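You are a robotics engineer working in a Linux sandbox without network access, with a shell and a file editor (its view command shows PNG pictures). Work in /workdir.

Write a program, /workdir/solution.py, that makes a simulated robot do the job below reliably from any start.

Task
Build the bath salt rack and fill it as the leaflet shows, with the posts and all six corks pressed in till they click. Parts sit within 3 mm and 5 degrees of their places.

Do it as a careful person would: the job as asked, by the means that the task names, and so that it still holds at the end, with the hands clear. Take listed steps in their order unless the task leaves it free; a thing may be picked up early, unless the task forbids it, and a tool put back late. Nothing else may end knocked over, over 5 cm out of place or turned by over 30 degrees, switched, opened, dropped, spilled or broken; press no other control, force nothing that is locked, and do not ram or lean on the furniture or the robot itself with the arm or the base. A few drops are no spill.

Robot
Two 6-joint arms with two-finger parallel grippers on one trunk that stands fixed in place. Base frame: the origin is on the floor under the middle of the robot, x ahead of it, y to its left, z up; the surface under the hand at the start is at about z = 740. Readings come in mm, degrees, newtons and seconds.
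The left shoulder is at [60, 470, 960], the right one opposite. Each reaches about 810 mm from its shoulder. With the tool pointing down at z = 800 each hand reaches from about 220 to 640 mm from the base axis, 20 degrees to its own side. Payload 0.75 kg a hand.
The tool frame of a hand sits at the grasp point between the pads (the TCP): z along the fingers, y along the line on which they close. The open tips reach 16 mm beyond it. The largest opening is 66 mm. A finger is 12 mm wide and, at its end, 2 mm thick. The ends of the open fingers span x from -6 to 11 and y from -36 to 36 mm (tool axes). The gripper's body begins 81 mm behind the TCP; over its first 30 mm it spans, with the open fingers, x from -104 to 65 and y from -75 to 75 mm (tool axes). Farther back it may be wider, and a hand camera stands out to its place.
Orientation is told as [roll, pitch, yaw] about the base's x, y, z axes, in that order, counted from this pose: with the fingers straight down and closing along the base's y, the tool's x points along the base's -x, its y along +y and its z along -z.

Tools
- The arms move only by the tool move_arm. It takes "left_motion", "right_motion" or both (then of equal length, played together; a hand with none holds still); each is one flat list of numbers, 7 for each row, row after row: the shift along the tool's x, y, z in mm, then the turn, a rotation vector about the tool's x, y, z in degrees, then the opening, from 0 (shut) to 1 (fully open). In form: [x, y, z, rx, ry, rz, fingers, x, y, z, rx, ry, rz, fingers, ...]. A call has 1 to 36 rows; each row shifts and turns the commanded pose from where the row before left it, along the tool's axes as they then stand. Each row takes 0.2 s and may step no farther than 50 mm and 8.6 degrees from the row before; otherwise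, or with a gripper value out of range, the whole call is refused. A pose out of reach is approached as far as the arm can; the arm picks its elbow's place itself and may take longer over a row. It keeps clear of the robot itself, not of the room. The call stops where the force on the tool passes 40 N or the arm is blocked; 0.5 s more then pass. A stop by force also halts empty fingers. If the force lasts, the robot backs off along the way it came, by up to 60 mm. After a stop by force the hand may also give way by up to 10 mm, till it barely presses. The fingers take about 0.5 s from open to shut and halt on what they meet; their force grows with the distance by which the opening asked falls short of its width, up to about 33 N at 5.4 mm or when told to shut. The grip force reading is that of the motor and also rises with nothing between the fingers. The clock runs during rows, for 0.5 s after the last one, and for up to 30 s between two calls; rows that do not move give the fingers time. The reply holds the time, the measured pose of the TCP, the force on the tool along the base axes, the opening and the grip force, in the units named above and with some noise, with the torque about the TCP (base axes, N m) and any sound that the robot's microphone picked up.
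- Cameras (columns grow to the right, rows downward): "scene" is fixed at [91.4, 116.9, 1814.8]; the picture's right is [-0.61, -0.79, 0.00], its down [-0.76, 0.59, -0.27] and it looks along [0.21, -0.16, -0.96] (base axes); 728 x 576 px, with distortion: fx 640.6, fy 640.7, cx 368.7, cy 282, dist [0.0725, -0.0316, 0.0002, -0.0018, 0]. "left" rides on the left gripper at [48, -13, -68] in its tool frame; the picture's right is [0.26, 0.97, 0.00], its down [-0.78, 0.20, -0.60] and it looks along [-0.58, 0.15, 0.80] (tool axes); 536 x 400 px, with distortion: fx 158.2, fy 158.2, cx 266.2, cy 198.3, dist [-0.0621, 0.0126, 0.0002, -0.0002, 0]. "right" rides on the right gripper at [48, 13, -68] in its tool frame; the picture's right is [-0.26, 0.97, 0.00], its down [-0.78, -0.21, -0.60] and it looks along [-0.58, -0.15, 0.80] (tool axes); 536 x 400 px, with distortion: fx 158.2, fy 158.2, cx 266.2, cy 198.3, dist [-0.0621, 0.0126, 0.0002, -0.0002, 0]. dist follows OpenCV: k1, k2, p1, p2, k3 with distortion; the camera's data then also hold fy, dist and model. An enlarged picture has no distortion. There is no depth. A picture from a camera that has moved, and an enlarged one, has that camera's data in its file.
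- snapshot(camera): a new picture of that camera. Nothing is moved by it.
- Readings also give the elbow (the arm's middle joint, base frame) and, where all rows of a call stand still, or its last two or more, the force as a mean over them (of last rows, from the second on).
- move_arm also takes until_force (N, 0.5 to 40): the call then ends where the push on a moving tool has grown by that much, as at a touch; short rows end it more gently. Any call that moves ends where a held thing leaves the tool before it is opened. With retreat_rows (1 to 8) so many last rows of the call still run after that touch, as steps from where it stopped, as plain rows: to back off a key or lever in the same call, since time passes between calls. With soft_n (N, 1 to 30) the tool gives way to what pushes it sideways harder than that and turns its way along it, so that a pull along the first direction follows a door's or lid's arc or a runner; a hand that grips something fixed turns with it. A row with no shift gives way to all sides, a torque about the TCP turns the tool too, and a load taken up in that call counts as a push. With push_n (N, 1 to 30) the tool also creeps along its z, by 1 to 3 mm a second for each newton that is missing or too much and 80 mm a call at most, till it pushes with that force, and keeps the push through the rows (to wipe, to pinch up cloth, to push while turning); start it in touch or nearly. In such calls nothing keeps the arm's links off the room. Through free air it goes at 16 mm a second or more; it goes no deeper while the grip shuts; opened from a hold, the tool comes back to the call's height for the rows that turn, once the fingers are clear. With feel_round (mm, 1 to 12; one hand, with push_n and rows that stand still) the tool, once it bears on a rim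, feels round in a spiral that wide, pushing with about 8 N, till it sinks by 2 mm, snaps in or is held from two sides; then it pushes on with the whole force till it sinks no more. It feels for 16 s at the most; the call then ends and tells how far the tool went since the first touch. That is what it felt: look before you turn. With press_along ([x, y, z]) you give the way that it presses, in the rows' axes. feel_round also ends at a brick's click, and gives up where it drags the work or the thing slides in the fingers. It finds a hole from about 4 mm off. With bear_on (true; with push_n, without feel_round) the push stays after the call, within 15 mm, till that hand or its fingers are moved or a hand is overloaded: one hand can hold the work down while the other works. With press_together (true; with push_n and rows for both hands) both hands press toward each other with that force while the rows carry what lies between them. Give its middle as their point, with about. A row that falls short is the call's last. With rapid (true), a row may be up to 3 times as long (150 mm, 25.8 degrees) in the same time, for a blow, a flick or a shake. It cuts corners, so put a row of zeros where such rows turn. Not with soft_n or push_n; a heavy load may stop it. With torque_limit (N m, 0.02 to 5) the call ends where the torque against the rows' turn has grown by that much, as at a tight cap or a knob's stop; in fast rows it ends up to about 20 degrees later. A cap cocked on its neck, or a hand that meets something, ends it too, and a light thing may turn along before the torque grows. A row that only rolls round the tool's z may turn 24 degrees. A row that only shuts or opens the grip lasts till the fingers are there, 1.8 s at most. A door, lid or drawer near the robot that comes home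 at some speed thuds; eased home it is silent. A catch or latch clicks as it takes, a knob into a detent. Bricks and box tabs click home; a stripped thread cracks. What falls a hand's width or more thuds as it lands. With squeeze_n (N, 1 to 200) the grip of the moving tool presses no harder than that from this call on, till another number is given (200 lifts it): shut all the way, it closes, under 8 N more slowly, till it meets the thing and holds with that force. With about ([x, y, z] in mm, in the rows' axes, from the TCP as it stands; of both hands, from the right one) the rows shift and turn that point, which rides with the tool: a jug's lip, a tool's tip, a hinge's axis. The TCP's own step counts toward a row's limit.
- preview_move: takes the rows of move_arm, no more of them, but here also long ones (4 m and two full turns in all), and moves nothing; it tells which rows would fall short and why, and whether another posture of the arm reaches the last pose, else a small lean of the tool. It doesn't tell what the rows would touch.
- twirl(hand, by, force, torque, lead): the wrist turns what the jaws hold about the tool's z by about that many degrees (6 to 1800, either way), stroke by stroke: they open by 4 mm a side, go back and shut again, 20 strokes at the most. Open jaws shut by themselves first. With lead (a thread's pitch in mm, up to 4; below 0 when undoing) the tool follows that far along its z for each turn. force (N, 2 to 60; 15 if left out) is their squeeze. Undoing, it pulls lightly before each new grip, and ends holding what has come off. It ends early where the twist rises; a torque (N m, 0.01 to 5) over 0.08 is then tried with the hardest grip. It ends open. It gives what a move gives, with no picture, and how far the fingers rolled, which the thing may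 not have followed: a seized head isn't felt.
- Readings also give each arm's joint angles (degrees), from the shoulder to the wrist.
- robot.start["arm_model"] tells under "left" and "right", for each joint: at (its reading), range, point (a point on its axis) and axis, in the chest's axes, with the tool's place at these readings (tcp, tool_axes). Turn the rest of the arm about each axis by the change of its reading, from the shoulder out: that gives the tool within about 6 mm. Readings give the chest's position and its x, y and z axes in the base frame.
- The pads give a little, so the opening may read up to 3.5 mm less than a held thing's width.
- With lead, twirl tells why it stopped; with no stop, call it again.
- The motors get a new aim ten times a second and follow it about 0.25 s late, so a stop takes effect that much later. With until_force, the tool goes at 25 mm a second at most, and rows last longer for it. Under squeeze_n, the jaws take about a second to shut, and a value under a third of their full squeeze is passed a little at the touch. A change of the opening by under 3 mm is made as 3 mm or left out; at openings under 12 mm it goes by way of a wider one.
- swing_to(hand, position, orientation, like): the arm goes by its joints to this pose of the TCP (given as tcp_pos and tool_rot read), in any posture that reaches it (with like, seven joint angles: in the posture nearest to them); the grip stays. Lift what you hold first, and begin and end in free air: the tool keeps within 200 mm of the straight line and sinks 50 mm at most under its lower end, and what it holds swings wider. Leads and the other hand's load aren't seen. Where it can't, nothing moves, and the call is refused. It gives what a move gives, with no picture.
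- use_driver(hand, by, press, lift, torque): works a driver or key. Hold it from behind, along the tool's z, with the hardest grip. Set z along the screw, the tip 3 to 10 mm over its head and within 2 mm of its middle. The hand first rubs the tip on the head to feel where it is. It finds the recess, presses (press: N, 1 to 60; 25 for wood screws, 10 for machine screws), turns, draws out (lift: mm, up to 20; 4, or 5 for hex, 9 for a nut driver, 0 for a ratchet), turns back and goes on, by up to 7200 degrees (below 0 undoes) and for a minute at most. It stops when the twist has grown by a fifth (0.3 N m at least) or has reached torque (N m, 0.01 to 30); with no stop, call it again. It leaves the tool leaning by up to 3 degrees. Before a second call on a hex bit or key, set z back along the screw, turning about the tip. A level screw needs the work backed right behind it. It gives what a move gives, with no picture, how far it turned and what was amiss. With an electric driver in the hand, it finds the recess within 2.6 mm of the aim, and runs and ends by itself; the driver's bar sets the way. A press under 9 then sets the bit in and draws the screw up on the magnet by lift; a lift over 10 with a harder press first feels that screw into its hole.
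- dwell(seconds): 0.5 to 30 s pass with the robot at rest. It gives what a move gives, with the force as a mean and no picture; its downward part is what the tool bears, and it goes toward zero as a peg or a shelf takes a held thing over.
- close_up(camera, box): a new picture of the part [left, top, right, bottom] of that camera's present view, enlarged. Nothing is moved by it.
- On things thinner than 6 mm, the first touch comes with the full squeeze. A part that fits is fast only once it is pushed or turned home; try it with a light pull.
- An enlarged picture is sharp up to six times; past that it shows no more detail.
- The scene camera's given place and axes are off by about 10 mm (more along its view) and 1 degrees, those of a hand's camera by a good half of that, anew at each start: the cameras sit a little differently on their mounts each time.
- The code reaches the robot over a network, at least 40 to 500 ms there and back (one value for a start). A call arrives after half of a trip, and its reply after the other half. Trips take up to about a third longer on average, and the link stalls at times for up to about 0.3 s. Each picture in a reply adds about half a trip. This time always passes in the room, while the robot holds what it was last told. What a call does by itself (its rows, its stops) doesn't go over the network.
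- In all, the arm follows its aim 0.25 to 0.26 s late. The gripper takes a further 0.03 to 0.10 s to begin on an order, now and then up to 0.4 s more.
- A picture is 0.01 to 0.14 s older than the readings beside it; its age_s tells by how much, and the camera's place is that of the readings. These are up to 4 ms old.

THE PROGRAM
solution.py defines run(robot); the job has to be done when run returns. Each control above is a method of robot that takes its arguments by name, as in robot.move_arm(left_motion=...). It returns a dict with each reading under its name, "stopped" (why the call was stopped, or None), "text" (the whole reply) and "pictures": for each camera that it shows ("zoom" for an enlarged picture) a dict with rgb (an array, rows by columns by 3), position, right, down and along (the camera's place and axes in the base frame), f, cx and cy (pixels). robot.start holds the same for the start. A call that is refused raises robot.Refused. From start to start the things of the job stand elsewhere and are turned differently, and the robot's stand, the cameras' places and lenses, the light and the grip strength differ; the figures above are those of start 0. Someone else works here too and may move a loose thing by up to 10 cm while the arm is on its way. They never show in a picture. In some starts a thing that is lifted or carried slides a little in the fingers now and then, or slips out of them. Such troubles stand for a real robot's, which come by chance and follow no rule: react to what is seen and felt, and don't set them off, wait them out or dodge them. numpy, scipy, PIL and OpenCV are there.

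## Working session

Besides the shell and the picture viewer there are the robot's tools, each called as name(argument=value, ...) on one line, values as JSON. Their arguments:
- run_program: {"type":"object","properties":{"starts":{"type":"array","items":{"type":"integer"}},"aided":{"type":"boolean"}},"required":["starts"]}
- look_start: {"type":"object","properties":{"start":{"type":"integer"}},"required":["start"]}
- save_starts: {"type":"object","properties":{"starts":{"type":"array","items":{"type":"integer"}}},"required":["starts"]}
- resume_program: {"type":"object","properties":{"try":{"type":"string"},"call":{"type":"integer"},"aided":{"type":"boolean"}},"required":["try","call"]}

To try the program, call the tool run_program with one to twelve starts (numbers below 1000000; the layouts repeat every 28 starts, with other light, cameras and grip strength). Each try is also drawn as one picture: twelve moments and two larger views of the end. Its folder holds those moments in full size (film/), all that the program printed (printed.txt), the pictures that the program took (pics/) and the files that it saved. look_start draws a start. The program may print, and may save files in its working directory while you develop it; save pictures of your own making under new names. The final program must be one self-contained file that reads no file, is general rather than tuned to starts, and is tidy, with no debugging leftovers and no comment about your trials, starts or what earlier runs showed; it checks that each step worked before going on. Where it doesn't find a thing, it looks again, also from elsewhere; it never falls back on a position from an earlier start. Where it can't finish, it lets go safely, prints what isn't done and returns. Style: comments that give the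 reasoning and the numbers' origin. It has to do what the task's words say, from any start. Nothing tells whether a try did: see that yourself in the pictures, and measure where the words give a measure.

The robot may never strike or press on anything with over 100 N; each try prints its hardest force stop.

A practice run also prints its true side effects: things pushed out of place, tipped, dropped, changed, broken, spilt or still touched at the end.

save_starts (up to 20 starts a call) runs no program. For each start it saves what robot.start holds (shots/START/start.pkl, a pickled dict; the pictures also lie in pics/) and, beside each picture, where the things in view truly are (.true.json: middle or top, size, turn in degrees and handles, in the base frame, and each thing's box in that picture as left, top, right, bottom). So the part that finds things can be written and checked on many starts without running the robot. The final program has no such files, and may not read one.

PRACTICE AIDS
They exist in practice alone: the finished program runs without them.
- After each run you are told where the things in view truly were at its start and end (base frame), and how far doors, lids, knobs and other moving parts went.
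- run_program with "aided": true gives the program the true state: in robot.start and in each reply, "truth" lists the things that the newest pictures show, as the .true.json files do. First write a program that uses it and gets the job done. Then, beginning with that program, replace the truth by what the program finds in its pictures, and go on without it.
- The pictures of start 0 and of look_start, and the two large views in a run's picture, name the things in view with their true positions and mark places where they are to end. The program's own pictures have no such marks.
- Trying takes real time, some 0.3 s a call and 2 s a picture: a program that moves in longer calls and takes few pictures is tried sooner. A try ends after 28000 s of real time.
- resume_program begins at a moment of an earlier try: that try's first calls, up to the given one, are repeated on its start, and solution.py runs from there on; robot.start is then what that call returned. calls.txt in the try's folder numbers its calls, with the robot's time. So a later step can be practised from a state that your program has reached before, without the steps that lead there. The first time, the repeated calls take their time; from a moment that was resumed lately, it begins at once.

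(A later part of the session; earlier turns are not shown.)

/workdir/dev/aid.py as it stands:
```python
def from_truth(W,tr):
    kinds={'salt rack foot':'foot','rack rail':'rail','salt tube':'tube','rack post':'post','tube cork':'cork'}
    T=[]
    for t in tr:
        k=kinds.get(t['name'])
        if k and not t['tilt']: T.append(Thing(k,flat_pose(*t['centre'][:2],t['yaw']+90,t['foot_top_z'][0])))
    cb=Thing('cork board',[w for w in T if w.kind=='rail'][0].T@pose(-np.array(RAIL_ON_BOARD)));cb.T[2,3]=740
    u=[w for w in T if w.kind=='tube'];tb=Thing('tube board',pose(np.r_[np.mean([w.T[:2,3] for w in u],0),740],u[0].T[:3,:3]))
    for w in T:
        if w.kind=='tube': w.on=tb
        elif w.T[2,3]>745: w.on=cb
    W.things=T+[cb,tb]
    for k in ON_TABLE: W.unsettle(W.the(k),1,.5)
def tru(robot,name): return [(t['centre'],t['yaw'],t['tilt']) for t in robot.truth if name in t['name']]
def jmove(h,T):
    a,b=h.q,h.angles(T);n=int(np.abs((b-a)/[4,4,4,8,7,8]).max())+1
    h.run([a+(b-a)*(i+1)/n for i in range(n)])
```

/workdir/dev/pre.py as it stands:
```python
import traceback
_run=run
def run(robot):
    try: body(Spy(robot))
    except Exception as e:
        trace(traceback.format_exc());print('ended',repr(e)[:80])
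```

run_program(starts=[58,59,61,64,65,66,69,70,71,82])

```text
start 58: the program ran to its end; ended at 1395 s after 620 calls; force stops 0; side effects: none; picture: runs/025_start58/film.png
truly, at the start (base frame, mm): salt rack foot middle [366.0, -118.0, 750.0], turned -91.0 degrees; rack rail middle [437.0, -405.0, 764.0], turned -90.0 degrees; salt tube middle [399.0, 169.0, 802.0], turned -92.0 degrees; salt tube middle [306.0, 93.0, 802.0], turned -92.0 degrees; salt tube middle [312.0, 253.0, 802.0], turned -92.0 degrees; salt tube middle [396.0, 89.0, 802.0], turned -92.0 degrees; salt tube middle [309.0, 173.0, 802.0], turned -92.0 degrees; salt tube middle [402.0, 249.0, 802.0], turned -92.0 degrees; rack post middle [300.0, -495.0, 792.0], turned -90.0 degrees; rack post middle [360.0, -495.0, 792.0], turned -90.0 degrees; tube cork middle [290.0, -255.0, 752.0], turned 39.0 degrees; tube cork middle [257.0, -342.0, 752.0], turned 125.0 degrees; tube cork middle [300.0, -425.0, 762.0], turned -90.0 degrees; tube cork middle [360.0, -305.0, 762.0], turned -90.0 degrees; tube cork middle [404.0, -355.0, 760.0], turned -92.0 degrees; tube cork middle [259.0, -471.0, 752.0], turned -40.0 degrees
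truly, at the end (base frame, mm): salt rack foot middle [279.0, -109.0, 750.0], turned -91.0 degrees; rack rail middle [279.0, -109.0, 820.0], turned -91.0 degrees; salt tube middle [281.0, -18.0, 807.0], turned -170.0 degrees; salt tube middle [280.0, -54.0, 807.0], turned -174.0 degrees; salt tube middle [279.0, -90.0, 807.0], turned -166.0 degrees; salt tube middle [278.0, -127.0, 807.0], turned 178.0 degrees; salt tube middle [278.0, -162.0, 808.0], turned 166.0 degrees; salt tube middle [277.0, -198.0, 807.0], turned 164.0 degrees; rack post middle [281.0, 11.0, 791.0], turned -17.0 degrees; rack post middle [276.0, -229.0, 791.0], turned -36.0 degrees; tube cork middle [278.0, -162.0, 864.0], turned 175.0 degrees; tube cork middle [280.0, -54.0, 864.0], turned 68.0 degrees; tube cork middle [279.0, -90.0, 864.0], turned -145.0 degrees; tube cork middle [281.0, -18.0, 864.0], turned -166.0 degrees; tube cork middle [277.0, -198.0, 864.0], turned -10.0 degrees; tube cork middle [278.0, -127.0, 864.0], turned 46.0 degrees
The rack is built and filled.

start 59: the program ran to its end; ended at 983 s after 491 calls; force stops 0; side effects: none; picture: runs/025_start59/film.png
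truly, at the start (base frame, mm): salt rack foot middle [376.0, -10.0, 750.0], turned 89.0 degrees; rack rail middle [437.0, -305.0, 764.0], turned -90.0 degrees; salt tube middle [408.0, 277.0, 802.0], turned -87.0 degrees; salt tube middle [322.0, 192.0, 802.0], turned -87.0 degrees; salt tube middle [314.0, 352.0, 802.0], turned -87.0 degrees; salt tube middle [412.0, 197.0, 802.0], turned -87.0 degrees; salt tube middle [318.0, 272.0, 802.0], turned -87.0 degrees; salt tube middle [404.0, 357.0, 802.0], turned -87.0 degrees; rack post middle [300.0, -395.0, 792.0], turned -90.0 degrees; rack post middle [360.0, -395.0, 792.0], turned -90.0 degrees; tube cork middle [300.0, -205.0, 762.0], turned -90.0 degrees; tube cork middle [242.0, -327.0, 753.0], turned 88.0 degrees; tube cork middle [280.0, -145.0, 752.0], turned 37.0 degrees; tube cork middle [389.0, -253.0, 761.0], turned 1.0 degrees; tube cork middle [256.0, -232.0, 752.0], turned 66.0 degrees; tube cork middle [360.0, -325.0, 762.0], turned -90.0 degrees
truly, at the end (base frame, mm): salt rack foot middle [377.0, -12.0, 750.0], turned 90.0 degrees; rack rail middle [377.0, -13.0, 820.0], turned -90.0 degrees; salt tube middle [377.0, -101.0, 807.0], turned 164.0 degrees; salt tube middle [376.0, -66.0, 807.0], turned -144.0 degrees; salt tube middle [376.0, -30.0, 807.0], turned 165.0 degrees; salt tube middle [377.0, 6.0, 807.0], turned 165.0 degrees; salt tube middle [378.0, 42.0, 807.0], turned 156.0 degrees; salt tube middle [378.0, 78.0, 807.0], turned 105.0 degrees; rack post middle [378.0, 108.0, 791.0], turned 19.0 degrees; rack post middle [376.0, -132.0, 791.0], turned 89.0 degrees; tube cork middle [378.0, 42.0, 864.0], turned 154.0 degrees; tube cork middle [377.0, -101.0, 864.0], turned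 95.0 degrees; tube cork middle [378.0, 78.0, 864.0], turned 110.0 degrees; tube cork middle [376.0, -30.0, 864.0], turned 87.0 degrees; tube cork middle [377.0, 6.0, 864.0], turned -168.0 degrees; tube cork middle [376.0, -66.0, 864.0], turned -180.0 degrees
The rack is built and filled.

start 61: the program ran to its end; ended at 1085 s after 571 calls; force stops 0; side effects: none; picture: runs/025_start61/film.png
truly, at the start (base frame, mm): salt rack foot middle [513.0, -114.0, 750.0], turned -85.0 degrees; rack rail middle [537.0, -405.0, 764.0], turned -90.0 degrees; salt tube middle [499.0, 173.0, 802.0], turned -93.0 degrees; salt tube middle [406.0, 97.0, 802.0], turned -93.0 degrees; salt tube middle [413.0, 257.0, 802.0], turned -93.0 degrees; salt tube middle [496.0, 93.0, 802.0], turned -93.0 degrees; salt tube middle [409.0, 177.0, 802.0], turned -93.0 degrees; salt tube middle [503.0, 253.0, 802.0], turned -93.0 degrees; rack post middle [400.0, -495.0, 792.0], turned -90.0 degrees; rack post middle [460.0, -495.0, 792.0], turned -90.0 degrees; tube cork middle [400.0, -305.0, 762.0], turned -90.0 degrees; tube cork middle [393.0, -243.0, 752.0], turned -121.0 degrees; tube cork middle [355.0, -362.0, 752.0], turned -160.0 degrees; tube cork middle [460.0, -305.0, 762.0], turned -90.0 degrees; tube cork middle [460.0, -365.0, 762.0], turned -90.0 degrees; tube cork middle [359.0, -440.0, 752.0], turned -51.0 degrees
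truly, at the end (base frame, mm): salt rack foot middle [375.0, -104.0, 750.0], turned -90.0 degrees; rack rail middle [375.0, -105.0, 820.0], turned -90.0 degrees; salt tube middle [374.0, -14.0, 807.0], turned 179.0 degrees; salt tube middle [374.0, -50.0, 807.0], turned -154.0 degrees; salt tube middle [375.0, -86.0, 807.0], turned -177.0 degrees; salt tube middle [375.0, -122.0, 808.0], turned 171.0 degrees; salt tube middle [375.0, -158.0, 807.0], turned -44.0 degrees; salt tube middle [376.0, -194.0, 807.0], turned -50.0 degrees; rack post middle [375.0, 16.0, 791.0], turned -32.0 degrees; rack post middle [376.0, -224.0, 791.0], turned -53.0 degrees; tube cork middle [374.0, -14.0, 864.0], turned -51.0 degrees; tube cork middle [376.0, -194.0, 864.0], turned -43.0 degrees; tube cork middle [375.0, -86.0, 864.0], turned 152.0 degrees; tube cork middle [374.0, -50.0, 864.0], turned -9.0 degrees; tube cork middle [375.0, -122.0, 864.0], turned -52.0 degrees; tube cork middle [375.0, -158.0, 864.0], turned 14.0 degrees
The rack is built and filled.

start 64: the program ran to its end; ended at 1732 s after 667 calls; force stops 0; side effects: none; picture: runs/025_start64/film.png
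truly, at the start (base frame, mm): salt rack foot middle [549.0, -40.0, 750.0], turned -88.0 degrees; rack rail middle [587.0, -355.0, 764.0], turned -90.0 degrees; salt tube middle [558.0, 246.0, 802.0], turned -89.0 degrees; salt tube middle [470.0, 164.0, 802.0], turned -89.0 degrees; salt tube middle [466.0, 324.0, 802.0], turned -89.0 degrees; salt tube middle [560.0, 166.0, 802.0], turned -89.0 degrees; salt tube middle [468.0, 244.0, 802.0], turned -89.0 degrees; salt tube middle [556.0, 326.0, 802.0], turned -89.0 degrees; rack post middle [450.0, -445.0, 792.0], turned -90.0 degrees; rack post middle [510.0, -445.0, 792.0], turned -90.0 degrees; tube cork middle [409.0, -284.0, 752.0], turned -55.0 degrees; tube cork middle [407.0, -438.0, 752.0], turned -108.0 degrees; tube cork middle [414.0, -191.0, 752.0], turned -112.0 degrees; tube cork middle [510.0, -255.0, 762.0], turned -90.0 degrees; tube cork middle [636.0, -330.0, 752.0], turned 175.0 degrees; tube cork middle [554.0, -406.0, 760.0], turned 90.0 degrees
truly, at the end (base frame, mm): salt rack foot middle [428.0, -40.0, 750.0], turned -91.0 degrees; rack rail middle [427.0, -40.0, 820.0], turned -91.0 degrees; salt tube middle [430.0, 50.0, 807.0], turned -164.0 degrees; salt tube middle [429.0, 15.0, 808.0], turned -177.0 degrees; salt tube middle [428.0, -21.0, 808.0], turned -146.0 degrees; salt tube middle [427.0, -57.0, 808.0], turned -167.0 degrees; salt tube middle [427.0, -95.0, 807.0], turned -77.0 degrees; salt tube middle [426.0, -130.0, 807.0], turned -61.0 degrees; rack post middle [430.0, 80.0, 791.0], turned -91.0 degrees; rack post middle [426.0, -160.0, 791.0], turned -84.0 degrees; tube cork middle [429.0, 15.0, 864.0], turned -159.0 degrees; tube cork middle [428.0, -21.0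, 864.0], turned 145.0 degrees; tube cork middle [427.0, -57.0, 864.0], turned 84.0 degrees; tube cork middle [430.0, 50.0, 864.0], turned -129.0 degrees; tube cork middle [730.0, -337.0, 752.0], turned -175.0 degrees; tube cork middle [427.0, -95.0, 864.0], turned -66.0 degrees
Stopped: the cork is not where it was.
Not done: cork of the purple tube

start 65: the program ran to its end; ended at 161 s after 75 calls; force stops 0; side effects: none; picture: runs/025_start65/film.png
truly, at the start (base frame, mm): salt rack foot middle [468.0, 80.0, 750.0], turned -83.0 degrees; rack rail middle [522.0, -204.0, 764.0], turned -89.0 degrees; salt tube middle [504.0, 395.0, 802.0], turned -89.0 degrees; salt tube middle [415.0, 313.0, 802.0], turned -89.0 degrees; salt tube middle [412.0, 472.0, 802.0], turned -89.0 degrees; salt tube middle [505.0, 315.0, 802.0], turned -89.0 degrees; salt tube middle [414.0, 393.0, 802.0], turned -89.0 degrees; salt tube middle [502.0, 475.0, 802.0], turned -89.0 degrees; rack post middle [387.0, -297.0, 792.0], turned -89.0 degrees; rack post middle [447.0, -296.0, 792.0], turned -89.0 degrees; tube cork middle [371.0, -61.0, 752.0], turned -54.0 degrees; tube cork middle [385.0, -167.0, 762.0], turned -89.0 degrees; tube cork middle [386.0, -227.0, 762.0], turned -89.0 degrees; tube cork middle [412.0, -120.0, 761.0], turned -75.0 degrees; tube cork middle [445.0, -166.0, 762.0], turned -89.0 degrees; tube cork middle [446.0, -226.0, 762.0], turned -89.0 degrees
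truly, at the end (base frame, mm): salt rack foot middle [377.0, 75.0, 750.0], turned -90.0 degrees; rack rail middle [522.0, -204.0, 764.0], turned -89.0 degrees; salt tube middle [504.0, 395.0, 802.0], turned -89.0 degrees; salt tube middle [415.0, 313.0, 802.0], turned -89.0 degrees; salt tube middle [412.0, 472.0, 802.0], turned -89.0 degrees; salt tube middle [505.0, 315.0, 802.0], turned -89.0 degrees; salt tube middle [414.0, 393.0, 802.0], turned -89.0 degrees; salt tube middle [502.0, 475.0, 802.0], turned -89.0 degrees; rack post middle [387.0, -297.0, 792.0], turned -89.0 degrees; rack post middle [447.0, -296.0, 792.0], turned -89.0 degrees; tube cork middle [389.0, -407.0, 752.0], turned -54.0 degrees; tube cork middle [385.0, -167.0, 762.0], turned -89.0 degrees; tube cork middle [386.0, -227.0, 762.0], turned -89.0 degrees; tube cork middle [412.0, -120.0, 761.0], turned -75.0 degrees; tube cork middle [445.0, -166.0, 762.0], turned -89.0 degrees; tube cork middle [446.0, -226.0, 762.0], turned -89.0 degrees
Stopped: there is no way to take the left post.
Not done: left post, right post, rail, red tube, cork of the red tube, orange tube, cork of the orange tube, yellow tube, cork of the yellow tube, green tube, cork of the green tube, blue tube, cork of the blue tube, purple tube, cork of the purple tube

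start 66: the program ran to its end; ended at 1182 s after 585 calls; force stops 0; side effects: none; picture: runs/025_start66/film.png
truly, at the start (base frame, mm): salt rack foot middle [496.0, -62.0, 750.0], turned -91.0 degrees; rack rail middle [537.0, -355.0, 764.0], turned -90.0 degrees; salt tube middle [491.0, 217.0, 802.0], turned -90.0 degrees; salt tube middle [401.0, 138.0, 802.0], turned -90.0 degrees; salt tube middle [402.0, 298.0, 802.0], turned -90.0 degrees; salt tube middle [491.0, 137.0, 802.0], turned -90.0 degrees; salt tube middle [401.0, 218.0, 802.0], turned -90.0 degrees; salt tube middle [492.0, 297.0, 802.0], turned -90.0 degrees; rack post middle [400.0, -445.0, 792.0], turned -90.0 degrees; rack post middle [460.0, -445.0, 792.0], turned -90.0 degrees; tube cork middle [360.0, -190.0, 753.0], turned 5.0 degrees; tube cork middle [356.0, -355.0, 752.0], turned -165.0 degrees; tube cork middle [429.0, -359.0, 761.0], turned -96.0 degrees; tube cork middle [586.0, -318.0, 752.0], turned 82.0 degrees; tube cork middle [410.0, -208.0, 752.0], turned 76.0 degrees; tube cork middle [489.0, -360.0, 761.0], turned -89.0 degrees
truly, at the end (base frame, mm): salt rack foot middle [376.0, -63.0, 750.0], turned -91.0 degrees; rack rail middle [376.0, -63.0, 820.0], turned 89.0 degrees; salt tube middle [377.0, 27.0, 807.0], turned 178.0 degrees; salt tube middle [376.0, -8.0, 807.0], turned 179.0 degrees; salt tube middle [376.0, -44.0, 807.0], turned 152.0 degrees; salt tube middle [375.0, -80.0, 808.0], turned -172.0 degrees; salt tube middle [376.0, -116.0, 808.0], turned -75.0 degrees; salt tube middle [375.0, -152.0, 807.0], turned -79.0 degrees; rack post middle [377.0, 57.0, 791.0], turned -16.0 degrees; rack post middle [374.0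, -182.0, 791.0], turned -59.0 degrees; tube cork middle [376.0, -116.0, 864.0], turned 129.0 degrees; tube cork middle [376.0, -8.0, 864.0], turned 74.0 degrees; tube cork middle [376.0, -44.0, 864.0], turned 27.0 degrees; tube cork middle [377.0, 27.0, 864.0], turned -119.0 degrees; tube cork middle [375.0, -152.0, 864.0], turned 5.0 degrees; tube cork middle [375.0, -80.0, 864.0], turned 28.0 degrees
The rack is built and filled.

start 69: the program ran to its end; ended at 1231 s after 602 calls; force stops 0; side effects: none; picture: runs/025_start69/film.png
truly, at the start (base frame, mm): salt rack foot middle [379.0, -47.0, 750.0], turned -71.0 degrees; rack rail middle [437.0, -355.0, 764.0], turned -90.0 degrees; salt tube middle [415.0, 235.0, 802.0], turned -90.0 degrees; salt tube middle [325.0, 155.0, 802.0], turned -90.0 degrees; salt tube middle [325.0, 315.0, 802.0], turned -90.0 degrees; salt tube middle [415.0, 155.0, 802.0], turned -90.0 degrees; salt tube middle [325.0, 235.0, 802.0], turned -90.0 degrees; salt tube middle [415.0, 315.0, 802.0], turned -90.0 degrees; rack post middle [300.0, -445.0, 792.0], turned -90.0 degrees; rack post middle [360.0, -445.0, 792.0], turned -90.0 degrees; tube cork middle [257.0, -348.0, 752.0], turned 175.0 degrees; tube cork middle [260.0, -246.0, 752.0], turned -92.0 degrees; tube cork middle [246.0, -435.0, 753.0], turned 150.0 degrees; tube cork middle [368.0, -175.0, 752.0], turned 44.0 degrees; tube cork middle [360.0, -315.0, 762.0], turned -90.0 degrees; tube cork middle [360.0, -375.0, 762.0], turned -90.0 degrees
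truly, at the end (base frame, mm): salt rack foot middle [276.0, -51.0, 750.0], turned -90.0 degrees; rack rail middle [276.0, -51.0, 820.0], turned -89.0 degrees; salt tube middle [276.0, 40.0, 807.0], turned 167.0 degrees; salt tube middle [276.0, 3.0, 807.0], turned 171.0 degrees; salt tube middle [275.0, -32.0, 807.0], turned -83.0 degrees; salt tube middle [277.0, -68.0, 807.0], turned 169.0 degrees; salt tube middle [277.0, -104.0, 807.0], turned -156.0 degrees; salt tube middle [277.0, -140.0, 807.0], turned -89.0 degrees; rack post middle [275.0, 69.0, 791.0], turned 30.0 degrees; rack post middle [277.0, -171.0, 791.0], turned -48.0 degrees; tube cork middle [275.0, -32.0, 864.0], turned 157.0 degrees; tube cork middle [276.0, 40.0, 864.0], turned 84.0 degrees; tube cork middle [277.0, -104.0, 864.0], turned -3.0 degrees; tube cork middle [277.0, -140.0, 864.0], turned 34.0 degrees; tube cork middle [276.0, 3.0, 864.0], turned -55.0 degrees; tube cork middle [277.0, -68.0, 864.0], turned -175.0 degrees
The rack is built and filled.

start 70: the program ran to its end; ended at 1131 s after 559 calls; force stops 0; side effects: none; picture: runs/025_start70/film.png
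truly, at the start (base frame, mm): salt rack foot middle [401.0, -52.0, 750.0], turned 135.0 degrees; rack rail middle [487.0, -355.0, 764.0], turned -90.0 degrees; salt tube middle [451.0, 237.0, 802.0], turned -89.0 degrees; salt tube middle [362.0, 156.0, 802.0], turned -89.0 degrees; salt tube middle [360.0, 316.0, 802.0], turned -89.0 degrees; salt tube middle [452.0, 157.0, 802.0], turned -89.0 degrees; salt tube middle [361.0, 236.0, 802.0], turned -89.0 degrees; salt tube middle [450.0, 317.0, 802.0], turned -89.0 degrees; rack post middle [350.0, -445.0, 792.0], turned -90.0 degrees; rack post middle [410.0, -445.0, 792.0], turned -90.0 degrees; tube cork middle [358.0, -194.0, 753.0], turned 0.0 degrees; tube cork middle [350.0, -315.0, 762.0], turned -90.0 degrees; tube cork middle [307.0, -378.0, 752.0], turned -145.0 degrees; tube cork middle [410.0, -255.0, 762.0], turned -90.0 degrees; tube cork middle [410.0, -315.0, 762.0], turned -90.0 degrees; tube cork middle [410.0, -375.0, 762.0], turned -90.0 degrees
truly, at the end (base frame, mm): salt rack foot middle [327.0, -43.0, 750.0], turned 89.0 degrees; rack rail middle [327.0, -44.0, 820.0], turned -91.0 degrees; salt tube middle [325.0, -133.0, 807.0], turned -166.0 degrees; salt tube middle [326.0, -96.0, 808.0], turned -169.0 degrees; salt tube middle [327.0, -61.0, 808.0], turned 114.0 degrees; salt tube middle [327.0, -25.0, 807.0], turned 158.0 degrees; salt tube middle [327.0, 11.0, 807.0], turned 143.0 degrees; salt tube middle [329.0, 47.0, 807.0], turned 102.0 degrees; rack post middle [329.0, 77.0, 791.0], turned -152.0 degrees; rack post middle [324.0, -163.0, 791.0], turned 179.0 degrees; tube cork middle [325.0, -133.0, 864.0], turned 32.0 degrees; tube cork middle [327.0, -25.0, 864.0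], turned 20.0 degrees; tube cork middle [326.0, -97.0, 864.0], turned 172.0 degrees; tube cork middle [329.0, 47.0, 864.0], turned 124.0 degrees; tube cork middle [327.0, 11.0, 864.0], turned 15.0 degrees; tube cork middle [327.0, -61.0, 864.0], turned 29.0 degrees
The rack is built and filled.

start 71: the program ran to its end; ended at 208 s after 81 calls; force stops 0; side effects: none; picture: runs/025_start71/film.png
truly, at the start (base frame, mm): salt rack foot middle [442.0, 98.0, 750.0], turned 65.0 degrees; rack rail middle [537.0, -205.0, 764.0], turned -90.0 degrees; salt tube middle [498.0, 406.0, 802.0], turned -89.0 degrees; salt tube middle [409.0, 325.0, 802.0], turned -89.0 degrees; salt tube middle [407.0, 485.0, 802.0], turned -89.0 degrees; salt tube middle [499.0, 326.0, 802.0], turned -89.0 degrees; salt tube middle [408.0, 405.0, 802.0], turned -89.0 degrees; salt tube middle [497.0, 486.0, 802.0], turned -89.0 degrees; rack post middle [400.0, -295.0, 792.0], turned -90.0 degrees; rack post middle [460.0, -295.0, 792.0], turned -90.0 degrees; tube cork middle [400.0, -105.0, 762.0], turned -90.0 degrees; tube cork middle [358.0, -136.0, 752.0], turned -179.0 degrees; tube cork middle [400.0, -225.0, 762.0], turned -90.0 degrees; tube cork middle [358.0, -277.0, 752.0], turned -158.0 degrees; tube cork middle [356.0, -78.0, 752.0], turned -108.0 degrees; tube cork middle [460.0, -225.0, 762.0], turned -90.0 degrees
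truly, at the end (base frame, mm): salt rack foot middle [380.0, 77.0, 750.0], turned 90.0 degrees; rack rail middle [537.0, -205.0, 764.0], turned -90.0 degrees; salt tube middle [498.0, 406.0, 802.0], turned -89.0 degrees; salt tube middle [409.0, 325.0, 802.0], turned -89.0 degrees; salt tube middle [407.0, 485.0, 802.0], turned -89.0 degrees; salt tube middle [499.0, 326.0, 802.0], turned -89.0 degrees; salt tube middle [408.0, 405.0, 802.0], turned -89.0 degrees; salt tube middle [497.0, 486.0, 802.0], turned -89.0 degrees; rack post middle [400.0, -295.0, 792.0], turned -90.0 degrees; rack post middle [460.0, -295.0, 792.0], turned -90.0 degrees; tube cork middle [400.0, -105.0, 762.0], turned -90.0 degrees; tube cork middle [358.0, -136.0, 752.0], turned -179.0 degrees; tube cork middle [400.0, -225.0, 762.0], turned -90.0 degrees; tube cork middle [358.0, -277.0, 752.0], turned -158.0 degrees; tube cork middle [401.0, -403.0, 752.0], turned 47.0 degrees; tube cork middle [460.0, -225.0, 762.0], turned -90.0 degrees
Stopped: there is no way to take the right post.
Not done: left post, right post, rail, red tube, cork of the red tube, orange tube, cork of the orange tube, yellow tube, cork of the yellow tube, green tube, cork of the green tube, blue tube, cork of the blue tube, purple tube, cork of the purple tube

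start 82: the program ran to its end; ended at 396 s after 196 calls; force stops 4, the hardest at 52 N; side effects: none; picture: runs/025_start82/film.png
truly, at the start (base frame, mm): salt rack foot middle [355.0, 49.0, 750.0], turned 127.0 degrees; rack rail middle [437.0, -255.0, 764.0], turned -90.0 degrees; salt tube middle [410.0, 348.0, 802.0], turned -92.0 degrees; salt tube middle [317.0, 271.0, 802.0], turned -92.0 degrees; salt tube middle [322.0, 431.0, 802.0], turned -92.0 degrees; salt tube middle [407.0, 268.0, 802.0], turned -92.0 degrees; salt tube middle [320.0, 351.0, 802.0], turned -92.0 degrees; salt tube middle [412.0, 428.0, 802.0], turned -92.0 degrees; rack post middle [300.0, -345.0, 792.0], turned -90.0 degrees; rack post middle [360.0, -345.0, 792.0], turned -90.0 degrees; tube cork middle [278.0, -113.0, 752.0], turned -167.0 degrees; tube cork middle [300.0, -215.0, 762.0], turned -90.0 degrees; tube cork middle [259.0, -334.0, 752.0], turned 176.0 degrees; tube cork middle [257.0, -164.0, 752.0], turned 106.0 degrees; tube cork middle [389.0, -193.0, 761.0], turned 82.0 degrees; tube cork middle [360.0, -275.0, 762.0], turned -90.0 degrees
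truly, at the end (base frame, mm): salt rack foot middle [278.0, 24.0, 750.0], turned 89.0 degrees; rack rail middle [279.0, 23.0, 820.0], turned -91.0 degrees; salt tube middle [410.0, 349.0, 802.0], turned -101.0 degrees; salt tube middle [318.0, 271.0, 802.0], turned -92.0 degrees; salt tube middle [322.0, 431.0, 802.0], turned -92.0 degrees; salt tube middle [407.0, 268.0, 802.0], turned -92.0 degrees; salt tube middle [320.0, 351.0, 802.0], turned -92.0 degrees; salt tube middle [412.0, 428.0, 802.0], turned -92.0 degrees; rack post middle [281.0, 143.0, 791.0], turned -152.0 degrees; rack post middle [276.0, -96.0, 791.0], turned -170.0 degrees; tube cork middle [298.0, -454.0, 752.0], turned 85.0 degrees; tube cork middle [300.0, -215.0, 762.0], turned -90.0 degrees; tube cork middle [259.0, -334.0, 752.0], turned 176.0 degrees; tube cork middle [257.0, -164.0, 752.0], turned 106.0 degrees; tube cork middle [389.0, -193.0, 761.0], turned 82.0 degrees; tube cork middle [360.0, -275.0, 762.0], turned -90.0 degrees
Stopped: the red tube is not where it was.
Not done: red tube, cork of the red tube, orange tube, cork of the orange tube, yellow tube, cork of the yellow tube, green tube, cork of the green tube, blue tube, cork of the blue tube, purple tube, cork of the purple tube
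```

```bash
cd /workdir && ls && wc -l src/* && cat mk.sh && cat L && cat exp/full.py && ls runs | tail -15
```

```text
L
__pycache__
dev
ed.py
exp
log.txt
mk.sh
pics
runs
shots
solution.py
src
start0
    95 src/10_geom.py
   202 src/20_shapes.py
   207 src/30_vision.py
   209 src/35_search.py
    48 src/40_kin.py
    61 src/45_gripper.py
   253 src/50_hand.py
   236 src/60_world.py
   229 src/65_survey.py
   361 src/70_handling.py
   262 src/80_job.py
  2163 total
#!/bin/bash
# mk.sh EXPERIMENT : library + debugging + experiment -> solution.py
cat src/[1-8]*.py dev/debug.py dev/aid.py dev/pre.py exp/$1.py > solution.py; python3 -m py_compile solution.py
#!/bin/bash
# L run from to [width]
awk -v a=$2 -v b=$3 '{n=substr($1,2)+0} n>=a&&n<=b' runs/$1/log.txt | grep -v "guess" | cut -c1-${4:-200}
def body(robot): _run(robot)
024_start13
024_start22
024_start3
024_start5
024_start8
025_start58
025_start59
025_start61
025_start64
025_start65
025_start66
025_start69
025_start70
025_start71
025_start82
```

```bash
cd /workdir && cat src/80_job*
```

```text
# ----------------------------------------------------------------------------------------------
# The job, step by step as on the leaflet.
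# ----------------------------------------------------------------------------------------------
# Heights above the foot's underside at which the parts' lower ends rest.
POST_SEAT, RAIL_SEAT, TUBE_SEAT = 8.8, 75.0, 12.3
FOOT_OUTLINE = lattice([(-FOOT_SIZE[0] / 2, FOOT_SIZE[0] / 2), (-FOOT_SIZE[1] / 2, FOOT_SIZE[1] / 2), (5, 5)], 8)


class Job:
    def __init__(self, robot):
        self.world = World(robot)
        self.scout, self.worker = Scout(self.world), Worker(self.world)
        self.seats = {}                         # by the name of what belongs there

    # ---- when something goes wrong

    def persist(self, step, *arguments):
        """Runs a step until it works, six times at the most, sorting out what went wrong in between."""
        trouble = None
        for _ in range(6):
            try:
                if trouble:
                    self.recover(trouble)
                return step(*arguments)
            except Trouble as error:
                trouble = error
                self.worker.note_failure()
                trace('TROUBLE', error)
                checkpoint(self, 'trouble')
        raise trouble

    def recover(self, trouble):
        world, lost = self.world, [trouble.thing] if isinstance(trouble, Lost) else []
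        for hand in world.hands:
            if hand.held:
                hand.open_to(0)
                if abs(hand.width - hand.span) > 6:
                    lost.append(hand.held)
                    hand.held.T, hand.held.on, hand.held = hand.origin.T, hand.origin.base, None
                    trace('DROPPED', lost[-1].name)
            if world.clearance(hand, hand.T, hand.width) < 15 and not hand.held:
                hand.open_to(min(hand.width + 6, FULL_OPENING))
                hand.rise(50)
            if hand.held and isinstance(trouble, Stuck):
                self.put_away(hand)
        for thing in lost:
            self.find_again(thing)

    def find_again(self, thing):
        if thing.kind in ON_TABLE:
            self.scout.find_big(thing.kind)
            return
        for seat in self.seats.values():
            if seat.part is thing:
                seat.part, seat.clicked = None, False
        if thing.kind == 'cork':
            thing.on = self.world.the('cork board')
            self.scout.find_corks()
        else:
            self.scout.find_big(thing.on.kind)

    def put_away(self, hand):
        """Puts a load back where it came from."""
        thing = hand.held
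        self.worker.put(hand, hand.origin)
        thing.sure = thing.kind != 'cork'

    # ---- corks that lie badly

    def lay_aside(self, cork):
        """Moves a cork to a free spot: upright if one grip can do that, else lying so that the next one can."""
        world, hand, board = self.world, self.world.right, self.world.the('cork board')
        spot = self.scout.free_spot()
        out = heading(apply(board.T, spot) - hand.link.shoulder) - heading(board.T[:, 0])
        seats = [Seat(board, pose(spot))]
        for swing in (0, 45, -45, 90, -90):     # of the plug's way from straight out
            R = turn((out + swing) * Z) @ turn(-90 * Y)
            seats.append(Seat(board, pose(spot + CORK_R * Z - 17.5 * R[:, 2], R), cost=3 + abs(swing) / 90))
        if cork.axis[2] < 0.95 and norm((cork.middle - apply(board.T, spot))[:2]) > 90:
            # Where there is no room to turn it, it is carried as it lies.
            R = board.T[:3, :3].T @ cork.T[:3, :3]
            seats.append(Seat(board, pose(spot - 17.5 * R[:, 2] * (1, 1, 0) - apply(pose(R=R), cork.shape.fixed[:, 0])[:, 2].min() * Z, R), cost=6))
        _, width, T, seat = self.worker.plan(hand, cork, seats, any_way=True)
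        if seat is None:
            return False
        self.worker.take(hand, cork, width, T)
        hand.origin = seat
        self.put_away(hand)
        cork.sure = seat is seats[0]
        return True

    # ---- step 1: the foot

    def strain(self, T):
        """With the foot at T, the longest way that an arm has to reach: the right one to posts, the left to tubes."""
        return max(norm((apply(T, (0, y, 0)) - hand.link.shoulder)[:2])
                   for hand, ys in ((self.world.right, POST_Y), (self.world.left, TUBE_Y)) for y in ys)

    def way_gaps(self, goal, things):
        """For each thing, its least gap to the foot at each of nine points on its straight way to the goal."""
        start = self.world.the('foot').T
        way = [apply(nudged(start, share * difference(goal, start)), FOOT_OUTLINE) for share in np.linspace(0, 1, 9)]
        return np.array([[thing.shape.distance(apply(inverse(thing.T), points + up * Z)).min() for points in way]
                         for thing in things for up in [8 * (thing.kind == 'cork')]]).reshape(-1, 9)

    def place_for_foot(self):
        """Where both arms reach all of the rack best: square to the table's edge and 15 mm or more from it.

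        It stays where it is unless that saves 20 mm of reach, which is ample up to 640 mm.
        """
        world, foot = self.world, self.world.the('foot')
        boards = [world.the('cork board'), world.the('tube board')]
        edge = boards[0].T @ world.edge
        middle = np.mean(apply(inverse(edge), [board.middle for board in boards])[:, 1])
        yaw = heading(foot.T[:, 0]) - heading(edge[:, 0])

        def cost(goal):
            gaps = self.way_gaps(goal, boards)
            scrapes = np.maximum(0, np.minimum(gaps[:, 0] - 1, 6) - gaps.min(axis=1)).sum()
            skew = abs(wrap(heading(goal[:, 0]) - heading(edge[:, 0]), 180))
            return max(640, self.strain(goal)) + 0.6 * skew + 3 * max(0, 16 - gaps[:, -1].min()) + 15 * scrapes

        goals = [edge @ pose((FOOT_SIZE[0] / 2 + x, middle + y, 0), turn((yaw - wrap(yaw, 180)) * Z))
                 for x in (15, 35, 55) for y in sorted(range(-40, 41, 4), key=abs)]
        goal = min(goals, key=cost)
        return goal if cost(goal) < cost(foot.T) - 20 else foot.T

    def set_foot(self):
        """Clears the corks out of the rack's way and draws the foot to where it is best built on."""
        world, foot, passed_over = self.world, self.world.the('foot'), []
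        for _ in range(10):
            goal, corks = self.place_for_foot(), [cork for cork in self.scout.loose_corks() if cork not in passed_over]
            gaps = self.way_gaps(goal, corks)
            # Next to the finished rack there would be no room to lean the hand over a lying cork.
            crowding = [cork for cork, gap in zip(corks, gaps) if gap.min() < 8 or gap[-1] < (18 if cork.axis[2] > 0.95 else 90)]
            trace('FOOT', foot.T[:2, 3], heading(foot.T[:, 0]), goal[:2, 3], self.strain(foot.T), self.strain(goal), gaps.min(axis=1), gaps[:, -1], len(crowding))
            if crowding:
                if not crowding[0].sure:
                    self.scout.examine(crowding[0])
                elif not self.lay_aside(crowding[0]):
                    passed_over.append(crowding[0])
            elif goal is foot.T:
                return
            else:
                self.worker.slide(goal, self.scout.make_way)
                if passed_over:
                    passed_over = []
                    self.scout.find_corks()

    # ---- steps 2 to 6

    def plan_rack(self):
        foot = self.world.the('foot')
        for y, name in zip(POST_Y, ('left post', 'right post')):
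            self.seats[name] = Seat(foot, pose((0, y, POST_SEAT)), [POST_LOW])
        self.seats['rail'] = Seat(foot, pose((0, 0, RAIL_SEAT)), [POST_LENGTH - POST_HIGH])
        for y, colour in zip(TUBE_Y, HUES):
            tube = next(thing for thing in self.world.things if thing.name == colour + ' tube')
            self.seats[tube.name] = Seat(foot, pose((0, y, TUBE_SEAT)), [RAIL_SEAT + RAIL_SIZE[2] - TUBE_SEAT, FOOT_SIZE[2] - TUBE_SEAT])
            self.seats['cork of the ' + tube.name] = Seat(foot, None, [PLUG_LENGTH], tube)

    def fetch(self, hand, name):
        """Takes the part for a seat; of several alike, the easiest."""
        world, seat = self.world, self.seats[name]
        if seat.tube:
            return self.fetch_cork(hand, seat)
        parts = [thing for thing in world.things if thing.name in (name, name.split()[-1]) and thing.on is not seat.base]
        for part in sorted(parts, key=lambda thing: thing.T[0, 3]):
            _, width, T, found = self.worker.plan(hand, part, [seat])
            if found:
                self.scout.make_way(hand)
                return self.worker.take(hand, part, width, T)
        raise Trouble(f'there is no way to take the {name}')

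    def fetch_cork(self, hand, seat):
        """Lying corks go first, since the far tubes need the hand to lean as much as they do."""
        if not self.scout.loose_corks():
            self.scout.find_corks()
        for turned in range(3):
            corks = sorted(self.scout.loose_corks(), key=lambda cork: (cork.axis[2] > 0.9, -cork.T[1, 3]))
            for cork in corks:
                if not cork.sure:
                    self.scout.examine(cork)
                cost, width, T, _ = self.worker.plan(hand, cork, [seat])
                if cost < 7 + 2 * turned:
                    self.scout.make_way(hand)
                    return self.worker.take(hand, cork, width, T)
            if not any(self.lay_aside(cork) for cork in corks):
                break
        raise Trouble('there is no cork to be had')

    def install(self, name):
        """Brings one part into its seat from whatever state it is in, and sees that it is home."""
        seat = self.seats[name]
        hand = self.world.left if name.endswith('tube') and not seat.tube else self.world.right
        clicks = bool(seat.tube) or name.endswith('post')
        if seat.part is None:
            if not hand.held:
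                self.fetch(hand, name)
            self.scout.make_way(hand)
            self.worker.put(hand, seat, clicks)
        else:
            self.scout.face(hand, seat.part.middle, 200, -30 * hand.sign, 35)
        for _ in range(3):
            proud = self.worker.stands_proud(hand, seat)
            if seat.clicked or proud < (0.8 if clicks else 2.5):
                seat.part.T, seat.done = seat.T, True
                return
            if seat.part.kind == 'tube':
                break
            self.worker.press_top(hand, seat)
        raise Trouble(f'the {name} is not home')

    def build(self):
        world, scout = self.world, self.scout
        self.persist(scout.prepare)
        self.persist(lambda: scout.name_tubes(scout.find_big('tube board')))
        self.persist(scout.find_big, 'cork board')
        self.persist(scout.find_big, 'foot')
        self.persist(scout.compare_arms)
        self.persist(scout.find_edge)
        self.persist(scout.find_corks)
        self.plan_rack()
        checkpoint(self, 'surveyed')
        self.assemble()

    def assemble(self):
        world, scout = self.world, self.scout
        if not any(seat.part for seat in self.seats.values()) and not world.right.held:
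            self.persist(self.set_foot)
        tubes = [colour + ' tube' for colour in HUES]
        corks = ['cork of the ' + tube for tube in tubes]
        # Within a step the far end comes first, so that the hand never works across what is in.
        for names, hand in ((['left post', 'right post'], world.right), (['rail'], world.right),
                            (tubes[:3], world.left), (tubes[3:], world.left), (corks, world.right)):
            if names is corks and not any(self.seats[name].part for name in corks) and not hand.held:
                self.persist(scout.find_corks)  # taking the rail may have set one rolling
            for name in sorted(names, key=lambda name: hand.sign * self.seats[name].T[1, 3]):
                if not self.seats[name].done:
                    checkpoint(self, name)
                    self.persist(self.install, name)
                    trace('DONE', name)

    def finish(self):
        for hand in self.world.hands:
            try:
                if hand.held:
                    self.put_away(hand)
                self.scout.park(hand)
            except Trouble as trouble:
                print(f'While clearing the hands: {trouble}.')
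        missing = [name for name, seat in self.seats.items() if not seat.done]
        print('Not done: ' + (', '.join(missing) or 'the whole rack') if missing or not self.seats else 'The rack is built and filled.')


def run(robot):
    job = Job(robot)
    try:
        job.build()
    except Trouble as trouble:
        print(f'Stopped: {trouble}.')
    job.finish()
```

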